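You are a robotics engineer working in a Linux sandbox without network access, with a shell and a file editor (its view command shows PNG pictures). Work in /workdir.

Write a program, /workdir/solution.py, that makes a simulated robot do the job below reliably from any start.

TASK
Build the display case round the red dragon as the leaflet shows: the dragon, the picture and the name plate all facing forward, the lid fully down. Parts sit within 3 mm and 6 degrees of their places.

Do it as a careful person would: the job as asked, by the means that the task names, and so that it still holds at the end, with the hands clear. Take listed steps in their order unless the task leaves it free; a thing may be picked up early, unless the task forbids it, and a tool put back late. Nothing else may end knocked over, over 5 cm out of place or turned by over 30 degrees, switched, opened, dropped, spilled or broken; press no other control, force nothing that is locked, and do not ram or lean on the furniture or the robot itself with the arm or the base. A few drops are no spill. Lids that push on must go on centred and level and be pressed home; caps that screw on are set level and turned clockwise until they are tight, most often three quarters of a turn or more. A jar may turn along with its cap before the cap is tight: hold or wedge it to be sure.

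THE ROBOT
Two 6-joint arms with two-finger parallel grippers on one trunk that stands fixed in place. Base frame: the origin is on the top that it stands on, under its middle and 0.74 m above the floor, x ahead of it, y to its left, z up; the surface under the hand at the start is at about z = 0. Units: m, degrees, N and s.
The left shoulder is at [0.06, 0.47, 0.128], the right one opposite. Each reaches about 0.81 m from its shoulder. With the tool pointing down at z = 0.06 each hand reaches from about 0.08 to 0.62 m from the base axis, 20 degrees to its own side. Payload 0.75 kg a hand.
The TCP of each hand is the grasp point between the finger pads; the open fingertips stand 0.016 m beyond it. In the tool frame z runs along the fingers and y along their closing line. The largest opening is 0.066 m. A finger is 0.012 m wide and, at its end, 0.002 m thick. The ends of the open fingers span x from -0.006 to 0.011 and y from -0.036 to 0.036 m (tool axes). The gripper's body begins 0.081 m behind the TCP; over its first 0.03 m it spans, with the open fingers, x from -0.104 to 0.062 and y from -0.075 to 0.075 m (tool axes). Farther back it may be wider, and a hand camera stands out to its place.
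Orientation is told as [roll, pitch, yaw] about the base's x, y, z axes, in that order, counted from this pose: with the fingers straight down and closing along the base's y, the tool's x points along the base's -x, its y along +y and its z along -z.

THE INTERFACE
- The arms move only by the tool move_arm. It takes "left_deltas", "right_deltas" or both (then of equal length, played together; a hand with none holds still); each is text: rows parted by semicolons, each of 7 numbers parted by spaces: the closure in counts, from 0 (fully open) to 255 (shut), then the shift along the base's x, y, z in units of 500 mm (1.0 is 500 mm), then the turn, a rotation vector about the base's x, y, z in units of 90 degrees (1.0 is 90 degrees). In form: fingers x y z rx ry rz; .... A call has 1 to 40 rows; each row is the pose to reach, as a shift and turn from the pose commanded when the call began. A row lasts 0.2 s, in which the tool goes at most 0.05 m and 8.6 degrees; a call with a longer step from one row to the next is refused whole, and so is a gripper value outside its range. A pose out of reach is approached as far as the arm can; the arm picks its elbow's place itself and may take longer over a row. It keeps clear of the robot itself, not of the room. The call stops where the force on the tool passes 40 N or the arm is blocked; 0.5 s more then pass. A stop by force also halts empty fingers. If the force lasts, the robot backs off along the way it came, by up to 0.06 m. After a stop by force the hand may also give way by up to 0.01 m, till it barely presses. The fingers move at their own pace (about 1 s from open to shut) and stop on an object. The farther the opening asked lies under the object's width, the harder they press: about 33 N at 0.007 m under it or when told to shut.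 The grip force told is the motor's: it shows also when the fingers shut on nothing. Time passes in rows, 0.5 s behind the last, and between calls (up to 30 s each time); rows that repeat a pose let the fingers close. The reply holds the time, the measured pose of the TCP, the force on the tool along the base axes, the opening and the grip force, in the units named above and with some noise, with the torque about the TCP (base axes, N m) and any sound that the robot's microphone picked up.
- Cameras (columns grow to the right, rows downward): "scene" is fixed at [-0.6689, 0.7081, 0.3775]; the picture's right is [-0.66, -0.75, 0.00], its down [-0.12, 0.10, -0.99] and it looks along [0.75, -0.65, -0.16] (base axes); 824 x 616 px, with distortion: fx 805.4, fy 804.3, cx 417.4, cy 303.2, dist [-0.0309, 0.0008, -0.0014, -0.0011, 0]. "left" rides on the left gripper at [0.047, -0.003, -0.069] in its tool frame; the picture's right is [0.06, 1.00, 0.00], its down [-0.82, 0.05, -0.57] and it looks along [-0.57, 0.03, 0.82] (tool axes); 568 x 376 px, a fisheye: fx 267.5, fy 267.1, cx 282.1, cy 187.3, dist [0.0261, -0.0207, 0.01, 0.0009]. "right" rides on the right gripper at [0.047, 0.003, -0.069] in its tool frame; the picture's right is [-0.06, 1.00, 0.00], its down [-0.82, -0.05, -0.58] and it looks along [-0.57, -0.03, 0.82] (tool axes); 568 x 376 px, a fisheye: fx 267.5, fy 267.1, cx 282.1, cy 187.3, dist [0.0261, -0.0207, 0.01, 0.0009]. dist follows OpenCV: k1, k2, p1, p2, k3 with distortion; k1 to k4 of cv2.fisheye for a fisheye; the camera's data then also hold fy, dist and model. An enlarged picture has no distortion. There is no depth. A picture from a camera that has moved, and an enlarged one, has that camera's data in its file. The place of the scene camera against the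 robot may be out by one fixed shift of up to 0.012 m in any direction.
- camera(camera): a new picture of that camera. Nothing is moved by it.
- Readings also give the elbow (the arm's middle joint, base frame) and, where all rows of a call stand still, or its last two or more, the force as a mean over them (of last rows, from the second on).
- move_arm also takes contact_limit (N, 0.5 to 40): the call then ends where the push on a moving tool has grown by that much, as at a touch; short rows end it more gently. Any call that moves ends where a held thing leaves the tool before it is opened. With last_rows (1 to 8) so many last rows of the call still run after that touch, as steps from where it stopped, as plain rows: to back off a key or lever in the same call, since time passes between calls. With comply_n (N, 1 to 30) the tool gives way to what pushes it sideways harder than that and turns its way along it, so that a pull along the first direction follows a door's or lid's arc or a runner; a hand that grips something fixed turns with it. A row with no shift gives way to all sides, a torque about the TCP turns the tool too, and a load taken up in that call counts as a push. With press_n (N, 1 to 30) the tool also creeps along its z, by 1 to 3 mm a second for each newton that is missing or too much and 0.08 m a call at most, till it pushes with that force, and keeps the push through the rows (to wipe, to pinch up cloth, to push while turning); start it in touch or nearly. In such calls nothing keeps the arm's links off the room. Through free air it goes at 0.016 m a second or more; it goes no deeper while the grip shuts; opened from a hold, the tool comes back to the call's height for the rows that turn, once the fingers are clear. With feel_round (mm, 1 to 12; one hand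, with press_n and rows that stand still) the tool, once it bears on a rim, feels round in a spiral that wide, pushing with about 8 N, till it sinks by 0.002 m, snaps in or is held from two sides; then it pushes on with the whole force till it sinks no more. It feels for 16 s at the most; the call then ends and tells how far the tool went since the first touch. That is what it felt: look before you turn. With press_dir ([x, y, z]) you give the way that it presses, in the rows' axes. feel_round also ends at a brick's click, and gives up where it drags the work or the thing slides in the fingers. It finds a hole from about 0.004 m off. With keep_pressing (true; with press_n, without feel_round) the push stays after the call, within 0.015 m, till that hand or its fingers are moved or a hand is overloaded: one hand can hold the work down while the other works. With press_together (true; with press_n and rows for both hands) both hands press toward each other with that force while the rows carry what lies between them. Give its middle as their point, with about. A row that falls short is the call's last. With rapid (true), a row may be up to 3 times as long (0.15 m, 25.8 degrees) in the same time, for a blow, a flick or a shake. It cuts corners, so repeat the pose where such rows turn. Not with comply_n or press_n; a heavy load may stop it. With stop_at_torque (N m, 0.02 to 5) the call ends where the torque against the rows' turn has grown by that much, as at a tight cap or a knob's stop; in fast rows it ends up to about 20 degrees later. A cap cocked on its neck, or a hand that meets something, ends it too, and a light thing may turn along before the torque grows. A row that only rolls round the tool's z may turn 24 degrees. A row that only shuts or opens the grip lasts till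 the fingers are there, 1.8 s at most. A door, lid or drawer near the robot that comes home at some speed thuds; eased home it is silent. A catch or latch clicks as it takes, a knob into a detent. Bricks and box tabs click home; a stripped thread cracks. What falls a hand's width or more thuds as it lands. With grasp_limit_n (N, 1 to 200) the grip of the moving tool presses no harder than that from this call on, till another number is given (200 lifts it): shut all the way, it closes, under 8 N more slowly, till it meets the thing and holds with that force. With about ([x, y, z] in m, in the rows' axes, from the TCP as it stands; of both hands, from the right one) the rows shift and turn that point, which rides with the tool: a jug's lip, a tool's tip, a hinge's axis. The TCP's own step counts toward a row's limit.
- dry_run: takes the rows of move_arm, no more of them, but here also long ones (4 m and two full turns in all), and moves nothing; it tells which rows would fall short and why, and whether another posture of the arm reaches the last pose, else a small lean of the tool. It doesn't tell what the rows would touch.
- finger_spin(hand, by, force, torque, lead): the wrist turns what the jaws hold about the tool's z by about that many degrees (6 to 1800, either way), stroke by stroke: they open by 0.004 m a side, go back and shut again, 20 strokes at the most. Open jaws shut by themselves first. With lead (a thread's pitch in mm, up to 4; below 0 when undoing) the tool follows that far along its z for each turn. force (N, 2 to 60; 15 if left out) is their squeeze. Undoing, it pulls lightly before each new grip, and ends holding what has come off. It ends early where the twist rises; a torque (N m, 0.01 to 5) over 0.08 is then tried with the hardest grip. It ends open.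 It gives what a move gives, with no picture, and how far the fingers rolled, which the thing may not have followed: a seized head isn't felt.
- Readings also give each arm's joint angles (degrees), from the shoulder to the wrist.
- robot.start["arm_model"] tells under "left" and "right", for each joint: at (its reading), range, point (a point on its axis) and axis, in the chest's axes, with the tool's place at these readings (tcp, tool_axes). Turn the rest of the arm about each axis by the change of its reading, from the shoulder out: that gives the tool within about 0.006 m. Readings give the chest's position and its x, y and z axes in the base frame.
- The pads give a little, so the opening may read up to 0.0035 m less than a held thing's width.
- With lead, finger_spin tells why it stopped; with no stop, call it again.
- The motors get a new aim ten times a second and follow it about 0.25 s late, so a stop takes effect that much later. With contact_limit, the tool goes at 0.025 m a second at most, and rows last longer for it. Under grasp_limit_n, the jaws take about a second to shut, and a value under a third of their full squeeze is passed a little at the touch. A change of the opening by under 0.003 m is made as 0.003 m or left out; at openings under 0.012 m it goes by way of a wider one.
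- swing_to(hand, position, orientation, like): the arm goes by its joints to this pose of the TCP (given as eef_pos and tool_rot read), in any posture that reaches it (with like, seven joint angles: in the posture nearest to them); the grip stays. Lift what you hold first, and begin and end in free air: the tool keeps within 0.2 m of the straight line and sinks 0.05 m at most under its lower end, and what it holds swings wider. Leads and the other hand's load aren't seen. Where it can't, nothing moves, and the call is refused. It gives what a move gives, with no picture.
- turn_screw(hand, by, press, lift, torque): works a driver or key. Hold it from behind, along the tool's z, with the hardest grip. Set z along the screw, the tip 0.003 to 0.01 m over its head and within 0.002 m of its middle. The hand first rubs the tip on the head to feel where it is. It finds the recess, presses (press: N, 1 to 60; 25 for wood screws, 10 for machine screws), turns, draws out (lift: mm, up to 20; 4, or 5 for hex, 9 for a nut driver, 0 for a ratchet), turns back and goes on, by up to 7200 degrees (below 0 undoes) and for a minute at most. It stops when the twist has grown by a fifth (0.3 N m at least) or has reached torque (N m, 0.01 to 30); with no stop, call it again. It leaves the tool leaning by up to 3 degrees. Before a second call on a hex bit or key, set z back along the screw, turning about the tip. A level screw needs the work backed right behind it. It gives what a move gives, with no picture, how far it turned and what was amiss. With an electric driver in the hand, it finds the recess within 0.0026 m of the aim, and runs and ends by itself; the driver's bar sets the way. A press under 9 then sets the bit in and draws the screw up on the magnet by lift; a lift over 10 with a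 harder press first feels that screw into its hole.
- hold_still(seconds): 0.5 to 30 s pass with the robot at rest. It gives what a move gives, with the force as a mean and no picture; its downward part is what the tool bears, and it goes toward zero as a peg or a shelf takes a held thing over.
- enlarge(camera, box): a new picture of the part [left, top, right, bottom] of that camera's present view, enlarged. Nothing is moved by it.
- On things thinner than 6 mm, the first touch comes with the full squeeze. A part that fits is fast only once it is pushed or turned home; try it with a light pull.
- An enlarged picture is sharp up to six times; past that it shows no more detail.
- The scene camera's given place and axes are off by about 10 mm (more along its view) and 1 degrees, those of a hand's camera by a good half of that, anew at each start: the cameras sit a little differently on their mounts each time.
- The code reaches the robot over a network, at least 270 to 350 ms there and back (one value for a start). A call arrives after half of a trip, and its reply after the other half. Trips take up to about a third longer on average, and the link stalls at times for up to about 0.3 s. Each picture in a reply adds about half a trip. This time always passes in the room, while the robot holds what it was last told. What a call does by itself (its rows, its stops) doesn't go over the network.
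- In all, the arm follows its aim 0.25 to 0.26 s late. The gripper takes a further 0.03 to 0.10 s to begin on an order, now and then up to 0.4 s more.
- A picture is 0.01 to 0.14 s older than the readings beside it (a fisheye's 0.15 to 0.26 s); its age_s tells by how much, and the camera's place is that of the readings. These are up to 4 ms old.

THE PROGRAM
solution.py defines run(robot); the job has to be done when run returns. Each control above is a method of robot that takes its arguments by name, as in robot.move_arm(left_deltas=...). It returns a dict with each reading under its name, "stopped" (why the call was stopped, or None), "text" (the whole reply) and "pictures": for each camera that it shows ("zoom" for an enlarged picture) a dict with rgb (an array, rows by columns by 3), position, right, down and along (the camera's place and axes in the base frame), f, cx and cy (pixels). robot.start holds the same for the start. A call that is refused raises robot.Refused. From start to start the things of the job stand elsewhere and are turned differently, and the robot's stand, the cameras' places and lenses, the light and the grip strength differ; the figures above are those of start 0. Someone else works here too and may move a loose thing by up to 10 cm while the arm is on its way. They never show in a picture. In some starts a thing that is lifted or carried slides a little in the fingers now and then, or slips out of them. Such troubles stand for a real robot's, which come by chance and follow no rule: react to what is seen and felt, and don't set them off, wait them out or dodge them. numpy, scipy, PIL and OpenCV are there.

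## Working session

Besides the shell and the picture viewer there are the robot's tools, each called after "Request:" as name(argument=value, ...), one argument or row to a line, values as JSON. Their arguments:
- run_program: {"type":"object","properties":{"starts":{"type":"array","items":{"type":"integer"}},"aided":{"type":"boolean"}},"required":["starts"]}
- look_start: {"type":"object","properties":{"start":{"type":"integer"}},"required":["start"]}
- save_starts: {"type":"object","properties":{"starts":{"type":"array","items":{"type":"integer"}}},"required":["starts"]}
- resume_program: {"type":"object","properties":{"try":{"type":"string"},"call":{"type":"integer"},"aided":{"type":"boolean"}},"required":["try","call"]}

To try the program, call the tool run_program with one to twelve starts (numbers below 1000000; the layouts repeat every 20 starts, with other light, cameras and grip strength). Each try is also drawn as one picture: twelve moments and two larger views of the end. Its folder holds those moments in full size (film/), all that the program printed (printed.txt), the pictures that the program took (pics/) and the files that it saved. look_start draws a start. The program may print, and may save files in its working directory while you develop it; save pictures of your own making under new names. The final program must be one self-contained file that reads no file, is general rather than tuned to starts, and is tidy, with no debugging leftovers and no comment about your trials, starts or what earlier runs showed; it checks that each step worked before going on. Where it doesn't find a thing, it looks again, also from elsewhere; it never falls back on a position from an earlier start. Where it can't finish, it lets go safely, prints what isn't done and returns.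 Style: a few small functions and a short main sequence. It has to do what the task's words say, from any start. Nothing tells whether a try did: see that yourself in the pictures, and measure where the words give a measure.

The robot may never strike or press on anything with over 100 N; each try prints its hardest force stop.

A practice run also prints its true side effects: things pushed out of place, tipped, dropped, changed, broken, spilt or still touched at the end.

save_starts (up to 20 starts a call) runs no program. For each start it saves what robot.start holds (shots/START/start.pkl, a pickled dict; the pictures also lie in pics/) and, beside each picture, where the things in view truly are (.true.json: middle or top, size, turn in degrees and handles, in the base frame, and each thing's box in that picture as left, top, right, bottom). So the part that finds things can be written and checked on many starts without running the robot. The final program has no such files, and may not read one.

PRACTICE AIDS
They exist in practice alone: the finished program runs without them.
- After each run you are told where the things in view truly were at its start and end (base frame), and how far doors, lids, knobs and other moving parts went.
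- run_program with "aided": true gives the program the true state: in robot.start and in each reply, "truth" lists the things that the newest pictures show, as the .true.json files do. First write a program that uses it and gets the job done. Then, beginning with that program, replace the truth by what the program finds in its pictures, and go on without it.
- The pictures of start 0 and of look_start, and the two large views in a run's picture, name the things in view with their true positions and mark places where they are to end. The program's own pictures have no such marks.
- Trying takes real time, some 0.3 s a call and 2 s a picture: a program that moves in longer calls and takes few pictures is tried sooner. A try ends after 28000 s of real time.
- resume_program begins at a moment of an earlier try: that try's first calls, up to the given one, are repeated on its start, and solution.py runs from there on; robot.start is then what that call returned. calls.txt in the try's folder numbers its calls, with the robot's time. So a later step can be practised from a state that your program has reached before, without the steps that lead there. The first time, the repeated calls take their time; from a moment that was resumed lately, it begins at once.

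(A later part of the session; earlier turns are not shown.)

```bash
cd /workdir && ls src dev && wc -l src/*.py && cat src/a_head.py src/b_world.py src/c_view.py
```

```text
dev:
base0.py
build.sh
collect.py
dragon_ba.py
exp1.py
exp2.py
exp3.py
exp4.py
fingers_ba.py
fingers_prep.py
held.py
hooks.py
lg
lib.py
lid_ba.py
mock.py
pecks.py
pk2.py
pk3.py
prep.py
recog_proto.py
shapes.py
show.py
slides.py
sub.py
tile.py
tilts.py
tr.py
vt.py
watch.py
wrap.py

src:
a_head.py
b_world.py
c_view.py
d_fit.py
e_arm.py
f_plan.py
g_parts.py
h_find.py
i_grasp.py
j_handle.py
k_main.py
   79 src/a_head.py
   50 src/b_world.py
  150 src/c_view.py
  140 src/d_fit.py
  248 src/e_arm.py
  151 src/f_plan.py
  120 src/g_parts.py
  165 src/h_find.py
   71 src/i_grasp.py
  138 src/j_handle.py
   56 src/k_main.py
 1368 total
"""Build the display case round the red dragon.

The hand cameras locate themselves on the cutting mat's grid, which calibrates each arm as it works.
Poses are 4x4 matrices in the mat's frame: origin on the table under the mat's middle, x away from
the robot, z up. Every part's own frame is upright and faces -x once the part is in its place.
"""
import contextlib
import itertools

import cv2
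import numpy as np
from numpy.linalg import inv, norm
from scipy import ndimage, sparse
from scipy.sparse import csgraph
from scipy.spatial import ConvexHull
from scipy.spatial.transform import Rotation

MM = 0.001
DEG = np.pi / 180


class Failed(Exception):
    """A step didn't work."""


# ---------------------------------------------------------------- poses

def rigid(shift=(0, 0, 0), turn=(0, 0, 0)):
    """Poses from shifts and rotation vectors."""
    shift, turn = np.broadcast_arrays(np.asarray(shift, float), np.asarray(turn, float))
    pose = np.zeros(shift.shape[:-1] + (4, 4))
    pose[..., :3, :3] = Rotation.from_rotvec(turn.reshape(-1, 3).copy()).as_matrix().reshape(turn.shape + (3,))
    pose[..., :3, 3] = shift
    pose[..., 3, 3] = 1
    return pose


def turned(axes, *degrees):
    """A turn about the named axes, the leftmost outermost."""
    return rigid(turn=Rotation.from_euler(axes.upper(), [degrees], degrees=True).as_rotvec()[0])


def raised(pose, height):
    return rigid((0, 0, height)) @ pose


def backed(tool, distance):
    return tool @ rigid((0, 0, -distance))


def offset(pose, origin):
    """Shift and rotation vector that lead from origin to pose."""
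    turn = pose[..., :3, :3] @ np.swapaxes(origin[..., :3, :3], -1, -2)
    vector = Rotation.from_matrix(turn.reshape(-1, 3, 3)).as_rotvec().reshape(turn.shape[:-1])
    return np.concatenate([pose[..., :3, 3] - origin[..., :3, 3], vector], -1)


def nudged(pose, step):
    """The pose after a shift and a turn about its own origin."""
    step = np.asarray(step, float)
    moved = rigid(turn=step[..., 3:]) @ pose
    moved[..., :3, 3] = pose[..., :3, 3] + step[..., :3]
    return moved


def carry(pose, points):
    """Points given in a pose's frame, seen from outside it."""
    return points @ np.swapaxes(pose[..., :3, :3], -1, -2) + pose[..., None, :3, 3]


def unit(vectors):
    return vectors / np.maximum(norm(vectors, axis=-1, keepdims=True), 1e-12)


def tilt(pose):
    """Angle between a pose's z axis and straight up."""
    return np.arccos(np.clip(pose[..., 2, 2], -1, 1))


# ---------------------------------------------------------------- the kit and the robot's bulk

MAT_HALF, MAT_TOP = np.array([140, 290]) * MM, 8 * MM
GRID, BOLD_LINE = 10 * MM, np.array([29.85, 29.77]) * MM
DECK, POST_TOP, CASE_X, GROOVE = 38 * MM, 138 * MM, 10 * MM, 49.5 * MM
DOWN = turned('y', 180)


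def block(low, high, frame=np.eye(4), rounding=0):
    """An obstacle: a box between two corners (mm), grown by a rounding."""
    low, high = np.array(low) * MM, np.array(high) * MM
    return inv(frame @ rigid((low + high) / 2)), (high - low) / 2, rounding * MM


GROUND = [block((-2000, -2000, -100), (2000, 2000, 0)), block((-140, -290, -9), (140, 290, 8))]
LEAFLET = block((0, -300, -20), (150, 300, 310), rigid((0.155, 0, 0)) @ turned('y', 25))
RACKS = [block((-99, 150, 0), (99, 220, 32)), block((-80, -245, 0), (-60, -205, 14))]
PANE_RACKS = rigid([(x * MM, 185 * MM, MAT_TOP) for x in (90, 30, -30, -90)]) @ turned('y', -1)
LOOSE_THINGS = block((-2000, -2000, -200), (2000, 2000, 115))


def robot_blocks(base):
    """The robot's mast and the feet of its arms."""
    mast = base @ rigid((0.008, 0, 0.09)) @ turned('y', -18.3)
    foot = [block((-17, -42, 0), (17, 42, 62), base @ turned('z', angle)) for angle in (0, 45, 90, 135)]
    arms = [block((-130, y, 0), (60, y, 30), base, 100) for y in (-470, 470)]
    return foot + arms + [block((0, 0, 0), (0, 0, 800), mast, 18), block((0, 0, 0), (0, 0, 75), base, 34)]


def hand_balls(gap):
    """Balls (x, y, z, radius) that fill the gripper, in the tool's frame."""
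    balls = [(50, 0, -78, 16), (30, 0, -88, 8), (-90, 0, -118, 29), (-55, 0, -122, 24), (-12, 0, -115, 30),
             (0, 0, -150, 36), (0, 0, -195, 38)]
    balls += [(x, y, -88, 15) for x in (-11, 9) for y in range(-64, 65, 16)]
    for z, width, radius in ((14, 6, 2), (9, 8, 3), (2, 11, 4.5), (-7, 14, 6.5), (-17, 18, 8.5),
                             (-29, 22, 10), (-48, 29, 12), (-65, 23, 12)):
        balls += [(x * (width - radius), y * (gap / MM / 2 + radius), z, radius) for x in (-1, 1) for y in (-1, 1)]
    return np.array(balls) * MM


def clearance(poses, balls, blocks):
    """For each pose, the least distance from the balls that it carries to the blocks."""
    centres = carry(poses, balls[:, :3]).reshape(-1, 3).T.astype(np.float32)
    least = np.full(centres.shape[1], np.inf, np.float32)
    for into, half, rounding in blocks:
        out = abs(np.float32(into[:3, :3]) @ centres + np.float32(into[:3, 3:])) - np.float32(half[:, None])
        least = np.minimum(least, np.sqrt((np.maximum(out, 0) ** 2).sum(0)) + np.minimum(out.max(0), 0) - rounding)
    return (least.reshape(*poses.shape[:-2], len(balls)) - balls[:, 3]).min(-1)


# ---------------------------------------------------------------- pictures

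NEAR_VIEW, WIDE_VIEW = (142, 0, 426, 188), (71, 0, 497, 282)
COLOURS = {
    'dark': lambda r, g, b: [(4.2 - np.maximum(r, g)) / 2],
    'red': lambda r, g, b: [(r - g - 0.7 * (g - b) - 0.5) / 0.7],
    'white': lambda r, g, b: [(0.3 - r + b) / 0.3, (0.2 - g + r) / 0.4, (g - 4.2) / 0.8],
    'brass': lambda r, g, b: [(g - b - 0.8 * np.maximum(r - g, 0) - 0.48) / 0.6],
    'wood': lambda r, g, b: [(r - g - 0.03) / 0.4, (0.9 - r + g) / 0.3, (g - 2.8) / 0.5],
    'grey': lambda r, g, b: [(0.2 - abs(g - r)) / 0.3],
}


def camera_pose(picture):
    axes = np.array([picture['right'], picture['down'], picture['along']]).T
    return rigid(picture['position'], Rotation.from_matrix(axes).as_rotvec())


class View:
    """An undistorted picture and the pose of its camera."""

    def __init__(self, picture, pose, hiders=()):
        self.hiders, self.likenesses = list(hiders), {}
        self.rgb = picture['rgb'].astype(np.float32)
        self.log = np.log(cv2.GaussianBlur(self.rgb, (0, 0), 1.0) + 6)
        self.focal, self.centre = picture['f'], np.array([picture['cx'], picture['cy']])
        self.pose = pose

    def project(self, points):
        local = (points - self.pose[:3, 3]) @ self.pose[:3, :3]
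        return self.centre + self.focal * local[..., :2] / np.maximum(local[..., 2:], 5 * MM)

    def rays(self, pixels):
        """Lines of sight in the camera's frame."""
        flat = (pixels - self.centre) / self.focal
        return np.concatenate([flat, np.ones_like(flat[..., :1])], -1)

    def on_level(self, pixels, height):
        rays = self.rays(pixels) @ self.pose[:3, :3].T
        return self.pose[:3, 3] + rays * (height - self.pose[2, 3]) / np.minimum(rays[..., 2:], -1e-3)

    def shows(self, pixels, border=2):
        return ((pixels >= border) & (pixels < np.array(self.rgb.shape[1::-1]) - 1 - border)).all(-1)

    def likeness(self, colour):
        """How much each pixel looks like a colour, from 0 to 1."""
        if colour not in self.likenesses:
            margins = COLOURS[colour](*np.moveaxis(self.log, -1, 0))
            self.likenesses[colour] = np.clip(0.5 + np.min(margins, axis=0), 0, 1)
        return self.likenesses[colour]

    def teal(self):
        red, green, blue = np.moveaxis(self.log, -1, 0)
        return (green - red > 0.18) & (blue - red > 0.1) & (abs(blue - green) < 0.3)


def sample(image, pixels):
    """Interpolated values at a 2-D array of pixels."""
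    return cv2.remap(image, pixels.astype(np.float32), None, cv2.INTER_LINEAR, borderMode=cv2.BORDER_REPLICATE)


def grid_marks(view):
    """Points on the mat's lines: their rays, the mat axis that each one fixes, and their contrast."""
    mat = cv2.morphologyEx(view.teal().astype(np.uint8), cv2.MORPH_CLOSE, np.ones((5, 5)))
    mat = cv2.erode(mat, np.ones((9, 9)), borderValue=0) > 0
    if mat.sum() < 4000:
        raise Failed('the mat is not in view')
    grey = cv2.GaussianBlur(np.log(view.rgb @ np.float32([0.5, 0.35, 0.15]) + 10), (0, 0), 1.3)
    gy, gx = np.gradient(grey)
    (gxy, gxx), gyy = np.gradient(gx), np.gradient(gy, axis=0)
    spread = np.hypot((gxx - gyy) / 2, gxy)
    ridge = np.maximum(spread - (gxx + gyy) / 2, 1e-6)
    angle = np.arctan2(*(cv2.GaussianBlur(part * ridge, (0, 0), 2) for part in (-2 * gxy, gyy - gxx))) / 2
    across = np.stack([np.cos(angle), np.sin(angle)], -1)
    crest = (gx * across[..., 0] + gy * across[..., 1]) / ridge
    found = mat & (abs(crest) < 0.55) & (ridge > 1.5 * np.median(spread[mat])) & (spread > 0.3 * ridge)
    pixels = np.argwhere(found)[:, ::-1] + crest[found, None] * across[found]
    spots = view.on_level(pixels, MAT_TOP)
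    run = abs(view.on_level(pixels + across[found] @ [[0, 1], [-1, 0]], MAT_TOP) - spots)[:, :2]
    good = (run.min(1) < 0.45 * run.max(1)) & (unit(spots - view.pose[:3, 3])[:, 2] < -0.4)
    axis = run.argmin(1)[good]
    if np.bincount(axis, minlength=2).min() < 100:
        raise Failed('too few of the mat\'s lines are in view')
    return view.rays(pixels[good]), axis, ridge[found][good]


def search_grid(guess, rays, axis, weight, doubt):
    """The camera pose near the guess, up to whole squares, that makes the marks most periodic."""
    height = guess[2, 3] - MAT_TOP
    scales = height + np.arange(-0.2 * doubt, 0.2 * doubt, 1.5 * MM)
    shears = np.arange(-1.5 * doubt * height, 1.5 * doubt * height, 1.5 * MM)
    groups = [group[::len(group) // 500 + 1] for group in (np.flatnonzero(axis == k) for k in (0, 1))]
    best, pose = 0, guess
    for lean in itertools.product(np.arange(-doubt, doubt + 1e-6, 1.25 * DEG), repeat=2):
        leaning, waves = nudged(guess, (0, 0, 0, *lean, 0)), []
        for k, group in enumerate(groups):
            sight = rays[group] @ leaning[:3, :3].T
            phase = 2j * np.pi / GRID * sight[:, :2] / sight[:, 2:]
            share = weight[group] / weight[group].sum()
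            waves.append(np.exp(np.outer(scales, phase[:, k])) * share
                         @ np.exp(np.outer(phase[:, 1 - k], shears * (2 * k - 1))))
        power = abs(waves[0]) + abs(waves[1])
        if power.max() > best:
            best, (i, j) = power.max(), np.unravel_index(power.argmax(), power.shape)
            pose = rigid(turn=(0, 0, np.arctan2(shears[j], scales[i]))) @ leaning
            pose[:2, 3] = np.angle([wave[i, j] for wave in waves]) * GRID / (2 * np.pi)
            pose[2, 3] = np.hypot(scales[i], shears[j]) + MAT_TOP
    return pose


def locate_camera(view, doubt):
    """The camera's pose from the mat's grid, and the root of its information matrix."""
    rays, axis, contrast = grid_marks(view)
    weight = np.minimum(contrast / np.percentile(contrast, 80), 1) ** 2
    pose = search_grid(view.pose, rays, axis, weight, doubt)
    for scale in np.array([2, 2, 1.5, 1, 1, 0.7, 0.5, 0.4, 0.3, 0.3]) * MM:
        sight, height = rays @ pose[:3, :3].T, pose[2, 3] - MAT_TOP
        slope = -sight[np.arange(len(axis)), axis] / sight[:, 2]
        place = (pose[axis, 3] + height * slope) / GRID
        miss = (place - place.round()) * GRID
        by_shift = np.eye(3)[axis] + np.outer(slope, (0, 0, 1))
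        jacobian = np.hstack([by_shift, np.cross(sight, by_shift) * -height / sight[:, 2:]])
        weighted = jacobian.T * weight * unit(sight)[:, 2] ** 2 / (1 + (miss / scale) ** 2) ** 2
        pose = nudged(pose, -np.linalg.solve(weighted @ jacobian, weighted @ miss))
    on_line = abs(miss) < 0.8 * MM
    for k in (0, 1):
        mine = on_line & (axis == k)
        line = place[mine].round().astype(int) % 5
        boldness = np.bincount(line, contrast[mine], 5) / (np.bincount(line, minlength=5) + 5)
        if weight[mine].sum() < 0.7 * weight[axis == k].sum() or boldness.max() < 1.2 * np.sort(boldness)[-2]:
            raise Failed('the mat\'s grid is unclear')
        pose[k, 3] += BOLD_LINE[k] - GRID * boldness.argmax()
        pose[k, 3] += 5 * GRID * np.round((view.pose[k, 3] - pose[k, 3]) / (5 * GRID))
    return pose, np.linalg.cholesky(weighted @ jacobian).T / (2 * MM)


def mat_middle(view):
    """Where the mat's outline best covers the teal in a view."""
    cell = 4 * MM
    x, y = np.meshgrid(np.arange(-0.5, 0.5, cell), np.arange(-0.8, 0.8, cell), indexing='ij')
    spots = np.stack([x + view.pose[0, 3], y + view.pose[1, 3], np.full_like(x, MAT_TOP)], -1)
    pixels = view.project(spots)
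    table = (view.log[..., 0] - view.log[..., 2] > 0.15) & (view.rgb[..., 0] > 90)
    votes = sample(view.teal() - np.float32(0.5) * table, pixels) * view.shows(pixels)
    cover = ndimage.uniform_filter(votes, (2 * MAT_HALF / cell).round().astype(int), mode='constant')
    if cover.max() < 0.1:
        raise Failed('the mat is not in view')
    return spots.reshape(-1, 3)[cover.argmax()] * (1, 1, 0)
```

```bash
cd /workdir && cat src/d_fit.py src/e_arm.py
```

```text
# ---------------------------------------------------------------- fitting shapes to pictures

class Shape:
    """Convex solids, each a colour and its corners (mm), with marks along their edges."""

    def __init__(self, solids, spacing, tolerance=0.25):
        self.colours, self.tolerance = [colour for colour, _ in solids], tolerance * MM
        self.hulls = [ConvexHull(np.array(corners) * MM) for _, corners in solids]
        marks, owners = [], []
        for index, hull in enumerate(self.hulls):
            for (face, k), other in np.ndenumerate(hull.neighbors):
                normals = hull.equations[[face, other], :3]
                if other > face and normals[0] @ normals[1] < 0.9995:
                    start, end = hull.points[np.delete(hull.simplices[face], k)]
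                    count = int(norm(end - start) / (spacing * MM)) + 1
                    marks += [(start + (end - start) * (i + 0.5) / count, end - start, *normals) for i in range(count)]
                    owners += [index] * count
        self.marks, self.owners = np.swapaxes(marks, 0, 1), np.array(owners)
        faceted = np.array([len(hull.vertices) < 70 for hull in self.hulls])[owners]
        self.creases = faceted & ((self.marks[2] * self.marks[3]).sum(-1) < 0.75)

    def hides(self, eye, points):
        """Which points lie behind the shape as seen from the eye, all in the shape's frame."""
        hidden = np.zeros(len(points), bool)
        for hull in self.hulls:
            at_eye, at_points = (spot @ hull.equations[:, :3].T + hull.equations[:, 3] + 1e-5 for spot in (eye, points))
            cross = at_eye / (at_eye - at_points + 1e-12)
            enters = at_eye > at_points
            hidden |= np.where(enters, cross, 0).max(1) < np.where(enters, 1, cross).min(1)
        return hidden

    def edges(self, view, pose, creases, hiders):
        """The visible marks: their places, the directions across their edges (outward), their solids."""
        points, tangents, *normals = self.marks
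        eye = view.pose[None, :3, 3]
        local_eye = carry(inv(pose), eye)[0]
        sight = unit(points - local_eye)
        facing = -(normals * sight).sum(-1)
        seen = facing[0] * facing[1] < 0
        if creases:
            seen |= (facing.min(0) > 0.1) & self.creases
        seen = np.flatnonzero(seen & view.shows(view.project(carry(pose, points)), 4))
        for shape, place in [(self, pose), *hiders]:
            seen = seen[~shape.hides(carry(inv(place), eye)[0], carry(inv(place) @ pose, points[seen]))]
        across = unit(np.cross(sight[seen], tangents[seen]))
        across *= np.sign(((normals[0] + normals[1])[seen] * across).sum(-1, keepdims=True))
        return carry(pose, points[seen]), across @ pose[:3, :3].T, self.owners[seen]


def edge_candidates(view, shape, pose, reach, hiders):
    """For each visible mark: how a small move shifts it, and the offsets and strengths of nearby edges.

    A wide search looks for where the solid's colour ends, a close one for any change of colour.
    """
    close = reach < 1.3 * MM
    points, across, owners = shape.edges(view, pose, close, hiders + view.hiders)
    if not len(points):
        return np.zeros((0, 6)), np.zeros((0, 3)), np.zeros((0, 3))
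    pixels = view.project(points)
    along = unit(view.project(points + 1e-4 * np.cross(across, points - view.pose[:3, 3])) - pixels)
    normal = (view.project(points + 1e-5 * across) - pixels) / 1e-5
    normal -= along * (along * normal).sum(1, keepdims=True)
    density = norm(normal, axis=1, keepdims=True)
    steps = np.arange(-int(reach * np.median(density)) - 4, int(reach * np.median(density)) + 5)
    lines = pixels[:, None] + steps[:, None] * unit(normal)[:, None]
    if close:
        profile = sum(sample(view.rgb, lines + side * along[:, None]) for side in (-3, -1.5, 0, 1.5, 3)) / 5
        slope = norm(ndimage.gaussian_filter1d(profile, 0.9, 1, 1, mode='nearest'), axis=-1)
        slope /= 0.1 * profile.mean((1, 2))[:, None] + 2
    else:
        profiles = {colour: sample(view.likeness(colour), lines) for colour in set(shape.colours)}
        profile = np.array([profiles[shape.colours[owner]][k] for k, owner in enumerate(owners)])
        slope = -ndimage.gaussian_filter1d(profile, 2, 1, 1, mode='nearest') / 0.08
    before, middle, after = slope[:, :-2], slope[:, 1:-1], slope[:, 2:]
    strength = np.maximum(middle, 0) ** 2 * (middle > before) * (middle >= after)
    place = steps[1:-1] + np.clip((after - before) / np.maximum(4 * middle - 2 * before - 2 * after, 1e-6), -1, 1)
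    best = np.argsort(-strength, axis=1)[:, :3]
    place, strength = (np.take_along_axis(values, best, 1) for values in (place, strength))
    return np.hstack([across, np.cross(points - pose[:3, 3], across)]), place / density, strength / (1 + strength)


def fit(shape, guess, views, reaches, doubt, hiders=()):
    """The pose near the guess at which the shape's edges match the views, and the share that do.

    Reaches (mm) are the search widths, round by round; doubt is the guess's covariance.
    """
    pose, stiffness = guess, inv(doubt)
    for reach in np.array(reaches) * MM:
        found = [edge_candidates(view, shape, pose, reach, list(hiders)) for view in views]
        slopes, places, strengths = (np.vstack(values) for values in zip(*found))
        step, away = np.zeros(6), offset(pose, guess)
        for width in reach * np.array([0.6, 0.45, 0.35, 0.25, 0.2, 0.2]):
            weights = strengths * np.exp(-0.5 * ((places - (slopes @ step)[:, None]) / width) ** 2)
            weights /= weights.sum(1, keepdims=True) + 0.2
            pull = stiffness * (2 * width) ** 2
            step = np.linalg.solve(slopes.T * weights.sum(1) @ slopes + pull,
                                   slopes.T @ (weights * places).sum(1) - pull @ away)
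        pose = nudged(pose, step)
    misses = (places - (slopes @ step)[:, None]) / shape.tolerance
    hits = (np.minimum(3 * strengths, 1) * np.exp(-0.5 * misses ** 2)).max(1)
    return pose, hits.sum() / (len(hits) + 8)


def best_fit(shape, guesses, *rest):
    return max((fit(shape, guess, *rest) for guess in guesses), key=lambda found: found[1])


def spread(shift, turn, frame=np.eye(4)):
    """A pose's covariance from its doubts (mm, degrees) along a frame's axes."""
    scales = np.r_[np.broadcast_to(shift, 3) * MM, np.broadcast_to(turn, 3) * DEG]
    root = np.kron(np.eye(2), frame[:3, :3]) * scales
    return root @ root.T


def cuboid(xs, ys, zs):
    return np.array(list(itertools.product(xs, ys, zs)))


def lathe(profile, sides=16):
    """Corners of a solid of revolution with this profile of (radius, height)."""
    angles = np.arange(sides) * 2 * np.pi / sides
    return np.array([(radius * np.sin(a), radius * np.cos(a), z) for radius, z in profile for a in angles])


def egg(middle, radii):
    return lathe([(np.sin(a), np.cos(a)) for a in np.linspace(0, np.pi, 9)], 10) * radii + middle


def finger_pair(solids, gap):
    return Shape([('dark', np.add(corners, (0, gap / MM / 2, 0)) * (1, side, 1))
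                  for corners in solids for side in (1, -1)], 1 if len(solids) == 1 else 50)


FINGERTIP = [[(x, y, 15.5) for x in (8.4, -1.5) for y in (-0.1, 2)] + [(15.2, 16.2, -18), (-21.5, 5.45, -40)]]
FINGER_BULK = [[(x, y, 16.3) for x in (9.2, -2.3) for y in (-0.7, 3)]
               + [(x, y, -30) for x in (18.5, -19) for y in (3.8, 22.5)],
               [(x, y, -15) for x in (15, -12) for y in (3, 16)]
               + [(x, y, z) for x in (22, -30) for y, z in ((4, -35), (36, -28), (44, -45), (5, -70), (44, -70))]]


# ---------------------------------------------------------------- the arms

JOINTS = [0, 1, 3, 4, 5, 6]
FRICTION = np.array([0.22, 0.55, 0.5, 0.07, 0.14, 0.28]) * DEG
SAG = np.array([0, 3.2, 1.7, 7, 3, 0]) * DEG
FULL_GAP = 66 * MM


class Chain:
    """Kinematics of one arm in the robot's base frame; joint angles may be stacked."""

    def __init__(self, model, chest):
        self.points = np.array(model['point'])[JOINTS] + chest
        self.axes = unit(np.array(model['axis'])[JOINTS])
        self.limits = np.radians(model['range'])[JOINTS]
        self.tool = rigid(np.add(model['tcp'], chest),
                          Rotation.from_matrix(np.transpose(model['tool_axes'])).as_rotvec())
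        links = self.links(-np.radians(model['at'])[JOINTS])
        self.points = carry(links, self.points[:, None])[:, 0]
        self.axes = np.einsum('nij,nj->ni', links[:, :3, :3], self.axes)
        self.tool = links[-1] @ self.tool

    def links(self, angles):
        moves = rigid(self.points, angles[..., None] * self.axes) @ rigid(-self.points)
        for k in range(1, 6):
            moves[..., k, :, :] = moves[..., k - 1, :, :] @ moves[..., k, :, :]
        return moves

    def forward(self, angles):
        return self.links(angles)[..., -1, :, :] @ self.tool

    def levers(self, angles):
        """The lever arm of the hand's weight about each joint."""
        links = self.links(angles)
        weight = carry(links[..., -1, :, :] @ self.tool, np.array([[0, 0, -0.12]]))
        axes = np.einsum('...nij,nj->...ni', links[..., :3, :3], self.axes)
        return np.cross(weight - carry(links, self.points[:, None])[..., 0, :], axes)[..., 2]

    def inverse(self, poses):
        """Joint angles, elbow up; a pose out of reach gets an elbow angle beyond its limit."""
        def angle(k, old, new):
            axis = self.axes[k]
            return np.arctan2(np.cross(old, new) @ axis, (old * new).sum(-1) - (old @ axis) * (new @ axis))

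        def wrist_now():
            return carry(self.links(angles)[..., 2, :, :], self.points[4:5])[..., 0, :] - self.points[1]

        moves = poses @ inv(self.tool)
        wrist = carry(moves, self.points[4:5])[..., 0, :] - self.points[1]
        upper, fore = self.points[2] - self.points[1], self.points[4] - self.points[2]
        cosine = ((wrist ** 2).sum(-1) - upper @ upper - fore @ fore) / (2 * norm(upper) * norm(fore))
        angles = np.zeros(poses.shape[:-2] + (6,))
        angles[..., 2] = np.arccos(np.clip(cosine, -1, 1)) - angle(2, upper, fore)
        ahead = np.cross(self.axes[1], (0, 0, 1))
        in_plane = ahead * norm(wrist[..., :2], axis=-1, keepdims=True) + wrist * (0, 0, 1)
        angles[..., 1] = angle(1, wrist_now(), in_plane)
        angles[..., 0] = angle(0, ahead, wrist)
        rest = (inv(self.links(angles)[..., 2, :, :]) @ moves)[..., :3, :3]
        roll = self.axes[3] * np.sign(self.axes[3] @ self.axes[5])
        angles[..., 4] = np.arccos(np.clip(rest @ self.axes[5] @ roll, -1, 1))
        angles[..., 3] = angle(3, np.cross(self.axes[4], self.axes[5]), rest @ self.axes[5])
        rest = (inv(self.links(angles)[..., 4, :, :]) @ moves)[..., :3, :3]
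        angles[..., 5] = angle(5, self.axes[4], rest @ self.axes[4])
        return angles

    def slack(self, angles):
        """How far the joints are from their limits, a straight elbow and a straight wrist."""
        low = np.maximum(self.limits[:, 0], np.radians([-175, -104, 30, -120, 12, -175]))
        return np.minimum(angles - low, self.limits[:, 1] - angles).min(-1) - 3 * DEG


class Calibration:
    """Where a hand truly is: errors of the base, the joints' zeros, their flex and the gripper's seat."""
    SPREAD = np.r_[[30 * MM] * 3, [1 * DEG] * 3, [3 * DEG] * 6, [1.5 * DEG] * 6, [0.7 * MM] * 3, [0.3 * DEG] * 3]

    def __init__(self, chain):
        self.chain, self.base, self.errors, self.fixes = chain, np.eye(4), np.zeros(24), []

    def ends(self, errors):
        return self.base @ rigid(errors[:3], errors[3:6]), rigid(errors[18:21], errors[21:])

    def tool(self, angles, errors=None):
        errors = self.errors if errors is None else errors
        stand, seat = self.ends(errors)
        return stand @ self.chain.forward(angles + errors[6:12] + errors[12:18] * self.chain.levers(angles)) @ seat

    def angles(self, poses):
        stand, seat = self.ends(self.errors)
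        bent = self.chain.inverse(inv(stand) @ poses @ inv(seat))
        return bent - self.errors[6:12] - self.errors[12:18] * self.chain.levers(bent - self.errors[6:12])

    def add(self, angles, eye, camera, information):
        """Refit to one more located camera pose; fixes from like postures count most."""
        self.fixes.append((angles, camera, inv(information.T @ information)))
        postures, cameras, spreads = map(np.array, zip(*self.fixes))
        distance = 0.1 + np.minimum(norm(postures - angles, axis=1) * 3, 1)
        distance[:-1] += 0.2
        spreads = spreads + distance[:, None, None] ** 2 * np.diag(np.repeat([0.4 * MM, 0.1 * DEG], 3) ** 2)
        whiten = inv(np.linalg.cholesky(spreads))

        def misfit(errors):
            miss = offset(self.tool(postures, errors) @ eye, cameras)
            return np.r_[(whiten @ miss[..., None]).ravel(), errors / self.SPREAD]

        for _ in range(3):
            now = misfit(self.errors)
            slopes = np.array([misfit(self.errors + step) - now for step in np.eye(24) * 1e-5]).T / 1e-5
            self.errors = self.errors - np.linalg.lstsq(slopes, now, rcond=None)[0]


class Hand:
    """One arm with its gripper and camera, steered by true poses in the mat's frame."""

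    def __init__(self, robot, side):
        self.robot, self.side = robot, side
        self.chain = Chain(robot.start['arm_model'][side], np.array(robot.start['chest position']))
        self.read(robot.start)
        at_start = self.chain.forward(np.radians(robot.start['arm_model'][side]['at'])[JOINTS])
        self.model = Calibration(self.chain)
        self.lens = robot.start['pictures'][side]
        self.eye = self.told_eye = inv(at_start) @ camera_pose(self.lens)
        self.opening, self.load, self.hold = FULL_GAP, None, None
        self.forget_command()

    def read(self, reply):
        told = turned('zyx', *reply[self.side + '_tool_rot'][::-1]) @ DOWN
        told[:3, 3] = reply[self.side + '_eef_pos']
        self.angles = self.chain.inverse(told)
        self.gap = reply[self.side + '_finger_gap']

    def forget_command(self):
        self.drift, self.target = np.zeros(6), self.angles
        self.command = self.aim(self.angles)

    def aim(self, angles):
        """The pose to command so that the soft, sticking joints come to rest at these angles."""
        return self.chain.forward(angles + FRICTION * self.drift - SAG * self.chain.levers(angles))

    @property
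    def pose(self):
        return self.model.tool(self.angles)

    @property
    def aimed(self):
        return self.model.tool(self.target)

    @property
    def shoulder(self):
        return carry(self.model.base, self.chain.points)[1]

    def balls(self):
        own = hand_balls(max(self.gap, self.opening))
        return own if self.load is None else np.vstack([own, self.load.balls(self.hold)])

    def call(self, control, **arguments):
        try:
            return getattr(self.robot, control)(**arguments)
        except self.robot.Refused as refusal:
            raise Failed(f'{control} was refused: {refusal}') from refusal

    def send(self, aims, **options):
        closure = 255 * (1 - self.opening / FULL_GAP)
        for some in np.split(np.array(aims), range(40, len(aims), 40)):
            rows = offset(some, self.command) / np.repeat([0.5, 90 * DEG], 3)
            text = '; '.join(' '.join([f'{closure:.0f}'] + [f'{value:.6f}' for value in row]) for row in rows)
            reply = self.call('move_arm', **{self.side + '_deltas': text}, **options)
            self.read(reply)
            self.command = some[-1]
            if reply['stopped']:
                self.forget_command()
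                raise Failed(f'the {self.side} arm was stopped: {reply["stopped"]}')

    def play(self, path):
        """Move through joint angles, one row each; gives the miss at the end. A hindered arm goes back."""
        aims = [self.command]
        for angles in path:
            self.drift, self.target = np.clip(self.drift + (angles - self.target) / (0.05 * DEG), -1, 1), angles
            aims.append(self.aim(angles))
        self.send(aims[1:])
        miss = offset(self.pose, self.aimed)
        if norm(miss[:3]) > 20 * MM:
            self.send(aims[::-1])
            self.forget_command()
            raise Failed(f'the {self.side} arm fell short')
        return miss

    def fingers(self, opening, force=200):
        self.opening = opening
        self.send([self.command], grasp_limit_n=force)

    def between(self, start, end, step):
        """Joint angles from start to end, in steps that move the tool no farther than given."""
        shares = np.linspace(0, 1, 9)[:, None]
        poses = self.chain.forward(start + shares * (end - start))
        moves = offset(poses[1:], poses[:-1]) * 8
        count = int(max(norm(moves[:, :3], axis=1).max() / step, norm(moves[:, 3:], axis=1).max() / (6.5 * DEG))) + 1
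        return list(np.linspace(start, end, count + 1)[1:])

    def slide(self, goal):
        """Move along a straight line; gives the miss at the end."""
        move = offset(goal, self.aimed)
        count = int(max(norm(move[:3]) / (8 * MM), norm(move[3:]) / (6 * DEG))) + 1
        path = self.model.angles(nudged(self.aimed, np.linspace(0, move, count + 1)[1:]))
        if self.chain.slack(path).min() < -2.5 * DEG:
            raise Failed(f'the {self.side} arm cannot reach that far')
        return self.play(path)

    def approach(self, goal, lead):
        """Come to a goal close by as from a lead pose, with every joint moving, so that its friction is known."""
        end = self.model.angles(goal)
        heading = end - self.model.angles(lead)
        start = end - np.sign(heading) * np.maximum(abs(heading), 0.15 * DEG + 0.8 * FRICTION)
        return self.play([*self.between(self.target, start, 15 * MM), *np.linspace(start, end, 4)])

    def settle(self, goal, lead, tolerance):
        """Come to a goal in free air, making up for each miss, until it is within a slowly growing tolerance (mm)."""
        for attempt in range(6):
            self.approach(nudged(goal, offset(lead, goal) / 3), lead)
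            miss = self.slide(goal)
            self.command = nudged(self.command, miss * min(0.45 + norm(miss[:3]) / (10 * MM), 0.8))
            if norm(miss[:3] / MM / tolerance) < 1.25 ** attempt:
                return

    def look(self, box=NEAR_VIEW):
        picture = self.call('enlarge', camera=self.side, box=[int(edge) for edge in box])['pictures']['zoom']
        self.angles = self.chain.inverse(camera_pose(picture) @ inv(self.told_eye))
        return View(picture, self.pose @ self.eye, [(finger_pair(FINGER_BULK, self.gap), self.pose)])

    def look_at(self, point, radius):
        """An enlarged view of a ball round a point."""
        x, y, z = carry(inv(self.pose @ self.eye), point[None])[0]
        middle = unit(np.array([x, y])) * np.arctan2(np.hypot(x, y), z) * self.lens['f']
        half = np.clip(self.lens['f'] * radius / norm((x, y, z)), 45, 140) * np.array([1, 0.66])
        middle = np.clip(middle + (self.lens['cx'], self.lens['cy']), half, self.lens['rgb'].shape[1::-1] - half)
        return self.look((*(middle - half), *(middle + half)))

    def fix(self, box=NEAR_VIEW):
        """Look, and calibrate on the mat's grid if it shows; view.located tells whether it did."""
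        view = self.look(box)
        try:
            view.pose, information = locate_camera(view, (2.5 if len(self.model.fixes) > 2 else 8.75) * DEG)
            self.model.add(self.angles, self.eye, view.pose, information)
            view.pose, view.located = self.pose @ self.eye, True
        except Failed:
            view.located = False
        return view
```

```bash
cd /workdir && cat src/f_plan.py src/g_parts.py
```

```text
# ---------------------------------------------------------------- getting about

class Bench:
    """Both hands and what is known of the plinth and the parts."""

    def __init__(self, robot, plinth, parts):
        self.hands, self.plinth, self.parts = [Hand(robot, 'left'), Hand(robot, 'right')], plinth, parts

    def known(self, *without):
        return [thing for thing in (self.plinth, *self.parts) if thing.pose is not None and thing not in without]

    def ground(self):
        return GROUND + ([] if self.plinth.pose is None else [block(*self.plinth.box, self.plinth.pose)])

    def blocks(self, hand, without=None):
        """What stands on the ground."""
        return sum((thing.blocks() for thing in self.known(without)), [LEAFLET, *RACKS, *robot_blocks(hand.model.base)])

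    def hiders(self, *without):
        return [(thing.shape, thing.pose) for thing in self.known(*without) if thing.colour]

    def other(self, hand):
        return self.hands[hand is self.hands[0]]


def detours(hand, start, goal, level):
    """A lattice of poses round the joints' straight way: along it, toward the shoulder and upward."""
    spine = hand.model.tool(np.array([start] + hand.between(start, hand.model.angles(goal), 20 * MM)))
    if level:
        ups = unit(np.linspace(spine[0, 2, :3], spine[-1, 2, :3], len(spine)))
        ups = np.einsum('nij,nj->ni', spine[:, :3, :3], ups)
        turn = unit(np.cross(ups, (0, 0, 1))) * np.arccos(np.clip(ups[:, 2:], -1, 1))
        spine = nudged(spine, np.hstack([0 * turn, turn]))
    inward = unit((hand.shoulder - spine[:, :3, 3]) * (1, 1, 0))[:, None, None]
    shifts = inward * np.arange(-3, 9)[:, None, None] + np.outer(np.arange(-1, 11), (0, 0, 1))
    return rigid(20 * MM * shifts) @ spine[:, None, None], (0, 3, 1), (len(spine) - 1, 3, 1)


def cheapest_way(angles, toll, first, last):
    """The joint angles along the cheapest way through a lattice with a toll on each node, if any."""
    nodes = np.pad(np.arange(toll.size).reshape(toll.shape), 1, 'edge')
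    onward = np.lib.stride_tricks.sliding_window_view(nodes, (3, 3, 3)).ravel()
    here, onward = np.unique([np.arange(toll.size).repeat(27), onward], axis=1)
    first, last = (np.ravel_multi_index(node, toll.shape) for node in (first, last))
    angles, toll = angles.reshape(-1, 6), toll.ravel()
    length = norm(angles[onward] - angles[here], axis=1) + 1e-4
    price = length * (toll[here] + toll[onward])
    usable = np.isfinite(price) & (length < 30 * DEG)
    graph = sparse.csr_matrix((price[usable], (here[usable], onward[usable])), (toll.size, toll.size))
    before, way = csgraph.dijkstra(graph, indices=first, return_predecessors=True)[1], [last]
    while before[way[-1]] >= 0:
        way.append(before[way[-1]])
    return angles[way[::-1]] if way[-1] == first else None


def free_way(bench, hand, start, goal, balls, load=None):
    """Joint angles that bring a hand's balls from start to a pose without touching anything, if any."""
    blocks = bench.ground() + bench.blocks(hand, load)
    poses, first, last = detours(hand, start, goal, load is not None)
    ends = np.array([poses[first], poses[last]])
    end_room = clearance(ends, balls, blocks)

    def spare(poses, margin):
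        away = norm(poses[..., None, :2, 3] - ends[:, :2, 3], axis=-1)
        room = clearance(poses, balls, blocks)
        return np.where(room > np.minimum((end_room - 3 * MM + 0.1 * away).min(-1), margin), room, -np.inf)

    angles = hand.model.angles(poses)
    reachable = hand.chain.slack(angles) > -2 * DEG
    reachable[first] = True
    toll, poses = np.full(reachable.shape, np.inf), poses[reachable]
    low = np.clip(-clearance(poses, balls, [LOOSE_THINGS]) / (30 * MM), 0, 2)
    toll[reachable] = 1 + low + (np.minimum(spare(poses, 8 * MM) - 30 * MM, 0) / (7 * MM)) ** 2
    way = cheapest_way(angles, toll, first, last)
    if way is not None and np.isfinite(spare(hand.model.tool(np.linspace(way[:-1], way[1:], 4)), 4 * MM)).all():
        return [step for a, b in zip(way, way[1:]) for step in hand.between(a, b, 38 * MM)]
    return None


def travel(bench, hand, goal):
    way = free_way(bench, hand, hand.angles, goal, hand.balls(), hand.load)
    if way is None:
        raise Failed(f'the {hand.side} arm has no free way')
    hand.play(way)


def park(bench, hand):
    """Move a hand out to its own side."""
    goal = hand.model.tool(np.radians([5, -22, 102, 0, 100, 5]))
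    if norm(goal[:3, 3] - hand.pose[:3, 3]) > 30 * MM:
        travel(bench, hand, goal)


def find_fingers(hand, views):
    """Find the camera's true place on the gripper from the fingertips in its pictures."""
    for view in views:
        view.pose, view.hiders = np.eye(4), []
    guesses = inv(hand.told_eye) @ rigid([(-0.7 * z * MM, y * MM, z * MM) for y in (-4, 4) for z in (-9, 0, 9)])
    tool, match = best_fit(finger_pair(FINGERTIP, hand.gap), guesses, views,
                           (14, 8, 4, 2, 1.2, 0.8, 0.5, 0.4), spread(5, 0.6))
    if match < 0.5:
        raise Failed('the fingertips are unclear')
    hand.eye = inv(tool)


def calibrate(hand):
    """Tie a hand's fingers to its camera and its camera to the mat, from high above the table."""
    inward = 1 if hand.side == 'right' else -1
    views = [hand.look(), hand.look(WIDE_VIEW)]
    for x, y in ((0.27, 0.17), (0.33, 0.2), (0.2, 0.15), (0.28, 0.32)):
        above = hand.chain.inverse(rigid((x, -inward * y, 0.26)) @ DOWN)
        hand.play(hand.between(hand.angles, above, 35 * MM))
        try:
            whole, near = hand.look((0, 0, *hand.lens['rgb'].shape[1::-1])), hand.look()
            views += [near, hand.look(WIDE_VIEW)]
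            whole.pose, information = locate_camera(near, 8.75 * DEG)
            camera = rigid(-np.round(mat_middle(whole) / (5 * GRID)) * 5 * GRID) @ whole.pose
            find_fingers(hand, views)
        except Failed:
            continue
        hand.model.base = rigid((camera - hand.pose @ hand.eye)[:3, 3] * (1, 1, 0))
        hand.model.add(hand.angles, hand.eye, camera, information)
        return
    raise Failed(f'the {hand.side} camera could not be calibrated')


def view_from(bench, hand, point, distance, slant=0, bearing=None):
    """Put the hand's camera at about this distance from a point, off the vertical by slant (degrees)."""
    eye = hand.eye
    sight = unit(eye[:3, :3] @ (0, -0.62, 1))
    grid = np.array(list(itertools.product((1, 1.15, 1.35), (slant, slant + 12, abs(slant - 12), slant + 25),
                                           range(0, 360, 20), range(0, 360, 20))), float)
    scale, lean, side, yaw = grid.T
    flat = np.stack([-np.sin(side * DEG), np.cos(side * DEG), 0 * side], -1)
    poses = rigid(point, flat * lean[:, None] * DEG) @ rigid(turn=np.outer(yaw * DEG, (0, 0, 1))) @ DOWN
    poses = poses @ rigid(-eye[:3, 3] - np.outer(distance * scale, sight))
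    angles = hand.model.angles(poses)
    cost = 3 * scale + abs(lean - slant) / 15 + 0.4 * norm(angles - hand.angles, axis=1)
    if bearing is not None:
        cost += 3 * (1 - np.cos((side - bearing) * DEG))
    usable = np.flatnonzero(hand.chain.slack(angles) > 2 * DEG)
    usable = usable[clearance(poses[usable], hand.balls(), [LOOSE_THINGS]) > -15 * MM]
    usable = usable[clearance(poses[usable], hand.balls(), bench.blocks(hand)) > 20 * MM]
    for k in usable[np.argsort(cost[usable])][:60:6]:
        way = free_way(bench, hand, hand.angles, poses[k], hand.balls())
        if way is not None:
            hand.play(way)
            return hand.fix()
    raise Failed(f'the {hand.side} camera cannot look there')


# ---------------------------------------------------------------- the parts

TIP = np.array([3.45, 0, 15]) * MM
SIGHT = unit(TIP - (0.047, 0, -0.069))


def pinches(width, point, azimuths, leans, cost=0, depth=0):
    """Grips with the fingertips this deep past a point (mm), leaning about their closing line."""
    return [(rigid(np.multiply(point, MM)) @ turned('zyz', azimuth, lean, flip) @ DOWN @ rigid((0, 0, depth * MM) - TIP),
             width * MM, cost + abs(lean) / 25) for azimuth in azimuths for lean in leans for flip in (0, 180)]


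def rings(*radii):
    """Shifts (mm) to try at a seat's mouth, from its middle outward."""
    return [(0, 0)] * 3 + [(radius * np.cos(angle), radius * np.sin(angle))
                           for k, radius in enumerate(radii) for angle in (np.array([0, 180, 90, 270]) + 45 * k) * DEG]


class Plinth:
    name, colour, mark, box = 'plinth', 'red', (10, 0, 36), ((-82, -64, 8), (74, 64, 38))
    posts = [((3.5 + x, y - 6.5, 38), (16.5 + x, y + 6.5, 138)) for x in (-49, 49) for y in (-49, 49)]
    shape = Shape([('grey', cuboid(*np.transpose(box))), ('red', lathe([(21.4, 38), (21.4, 38.02)], 48) + (10, 0, 0)),
                   ('dark', cuboid((-69.8, -62.2), (-28.3, 28.3), (38, 38.02)))]
                  + [('brass', cuboid(*np.transpose(post))) for post in posts], 3, 0.4)
    stances = [turned('z', yaw) for yaw in range(-60, 61, 8)]
    pose, distance = np.eye(4), 0.26

    def blocks(self):
        return [block(*post, self.pose) for post in self.posts]


class Part:
    """A piece of the kit.

    It is found by its colour, whose middle lies at its mark, and by its shape in one of its stances.
    It has grips, rests on which it can be set down, and places on the plinth, into which it goes by its seat.
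    """
    pose, views, view, distance = None, [], NEAR_VIEW, 0.2
    rests, stand, hover, tries, search = [np.eye(4)], 0, 24 * MM, 14, rings(0.4, 0.6, 0.9, 1.3)

    def blocks(self):
        return [block(*self.box, self.pose)]

    def balls(self, pose):
        low, high = np.array(self.box) * MM
        low[2] -= self.hover - Part.hover
        radius = (high - low).min() / 2
        centres = cuboid(*(np.unique(np.linspace(a + radius, b - radius, int((b - a) / (15 * MM)) + 2).round(6))
                           for a, b in zip(low, high)))
        return np.c_[carry(pose, centres), np.full(len(centres), radius)]

    def sits_on(self, plinth):
        misses = offset(self.pose, plinth.pose @ self.places)
        return ((norm(misses[:, :3], axis=1) < 1.8 * MM) & (norm(misses[:, 3:], axis=1) < 4 * DEG)).any()


class Dragon(Part):
    name, colour, mark, box = 'dragon', 'red', (-1.5, 0, 35), ((-22, -23, 0), (23, 23, 81))
    shape = Shape([('dark', lathe([(20.2, 0), (20.9, 0.7), (20.9, 3.2)])), ('red', egg((2.1, 0, 24.1), (16.6, 13.2, 18.6))),
                   ('red', egg((-10, 0, 66), (12.1, 7.7, 6.5))), ('red', lathe([(6.1, 33), (6.1, 60.5)], 6) - (5.9, 0, 0))]
                  + [('white', solid * (1, side, 1)) for side in (1, -1) for solid in (
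                      egg((8.7, 14.3, 48.4), (2.3, 7.8, 16.6)),
                      np.vstack([lathe([(1.4, 0)], 6) + end for end in ((-3.6, 3.2, 70.5), (0.9, 5.4, 79.6))]))], 1.5)
    stances = [turned('zyz', yaw, *lying) for yaw in range(0, 360, 30)
               for lying in ((0, 0), (97, 0), (97, 90), (97, 180), (97, 270))]
    grips = (pinches(12, (-7, 0, 48), [0], range(-100, 1, 5))
             + pinches(30, (2, 0, 24), range(0, 360, 20), range(50, 131, 20), 2, 4))
    seat = 4 * MM
    places = [rigid((CASE_X, 0, DECK - seat))]

    def blocks(self):
        return [block((-22, -23, 0), (23, 23, 68), self.pose), block((-15, -8, 68), (4, 8, 81), self.pose)]


class Plate(Part):
    name, colour, mark, box = 'name plate', 'brass', (0, 0, 12), ((-3.5, -28, 0), (3.5, 28, 24))
    shape = Shape([('brass', cuboid((-3.45, 3.45), (-28.15, 28.15), (0.2, 23.8)))], 1.2)
    stances = [turned('zy', yaw, lean) for yaw in range(0, 180, 20) for lean in (-45, 0, 45, 90)]
    grips = (sum((pinches(7, (0, y, 12), [90], range(-180, 180, 10), abs(y) / 12, 3) for y in (-16, -8, 0, 8, 16)), [])
             + sum((pinches(56, (0, 0, z), [0], range(-180, 180, 10), z / 4 - 2, 1) for z in (11.5, 14.5)), [])
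             + [(rigid((0, 0, 12 * MM)) @ turned('x', 90) @ pose, width, 6) for pose, width, _ in
                pinches(24, (0, 0, 0), [0], range(-180, 180, 15), 0, 1)])
    # The camera should see a face of the held plate.
    grips = [(pose, width, cost + 4 * (abs(pose[0, :3] @ SIGHT) < 0.3)) for pose, width, cost in grips]
    rests = [np.eye(4)] + [rigid((0, 0, 3.5 * MM)) @ turned('y', lean) for lean in (-90, 90)]
    seat = 7 * MM
    places = [rigid((-66 * MM, 0, DECK - seat))]


class Lid(Part):
    name, colour, mark, box = 'lid', 'brass', (0, 0, 31), ((-62, -62, 0), (62, 62, 15))
    shape = Shape([('wood', np.vstack([cuboid((-half, half), (-half, half), [z]) for half, z in ((62, 0), (62, 12), (59, 15))])),
                   ('brass', lathe([(11, 21), (11, 31), (9, 33)]))], 2.5)
    stances = [turned('z', yaw) for yaw in range(0, 90, 15)]
    grips = pinches(22, (0, 0, 24), range(0, 360, 15), range(0, 51, 10), 0, 5)
    seat, view, search = 8 * MM, WIDE_VIEW, rings(0.8, 1.3, 2)
    places = rigid((CASE_X, 0, POST_TOP - seat), np.outer(range(4), (0, 0, 90 * DEG)))


class Pane(Part):
    colour, box = None, ((-1.5, -47.5, 0), (1.5, 47.5, 99))
    shape = Shape([(colour, cuboid(*np.transpose(box)))], 50)
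    # Gripped deep and on its centre line, a pane that slides neither drops nor swings.
    grips = sum((pinches(3, (0, 0, 99 - depth), [90], range(-54, 55, 3), ((46 - depth) / 7.5) ** 2)
                 for depth in range(22, 47, 4)), [])
    rests, stand, tries, seat, hover = [], 24 * MM, 5, POST_TOP - DECK, 38 * MM
    search = [(x, y) for x in (0, 0.8, -0.8) for y in (0, 0.9, -0.9, 1.8, -1.8, 0.3, -0.4, 3, -3)]

    def __init__(self, name, side, rack):
        self.name, self.pose = name, rack
        groove = rigid((CASE_X, 0, DECK)) @ turned('z', side) @ rigid((GROOVE, 0, 0))
        self.places = [groove] if side == 0 else [groove, groove @ turned('z', 180)]


def kit():
    """The parts in the leaflet's order."""
    panes = map(Pane, ('backdrop', 'left pane', 'front pane', 'right pane'), (0, 90, 180, -90), PANE_RACKS)
    return [Dragon(), Plate(), *panes, Lid()]
```

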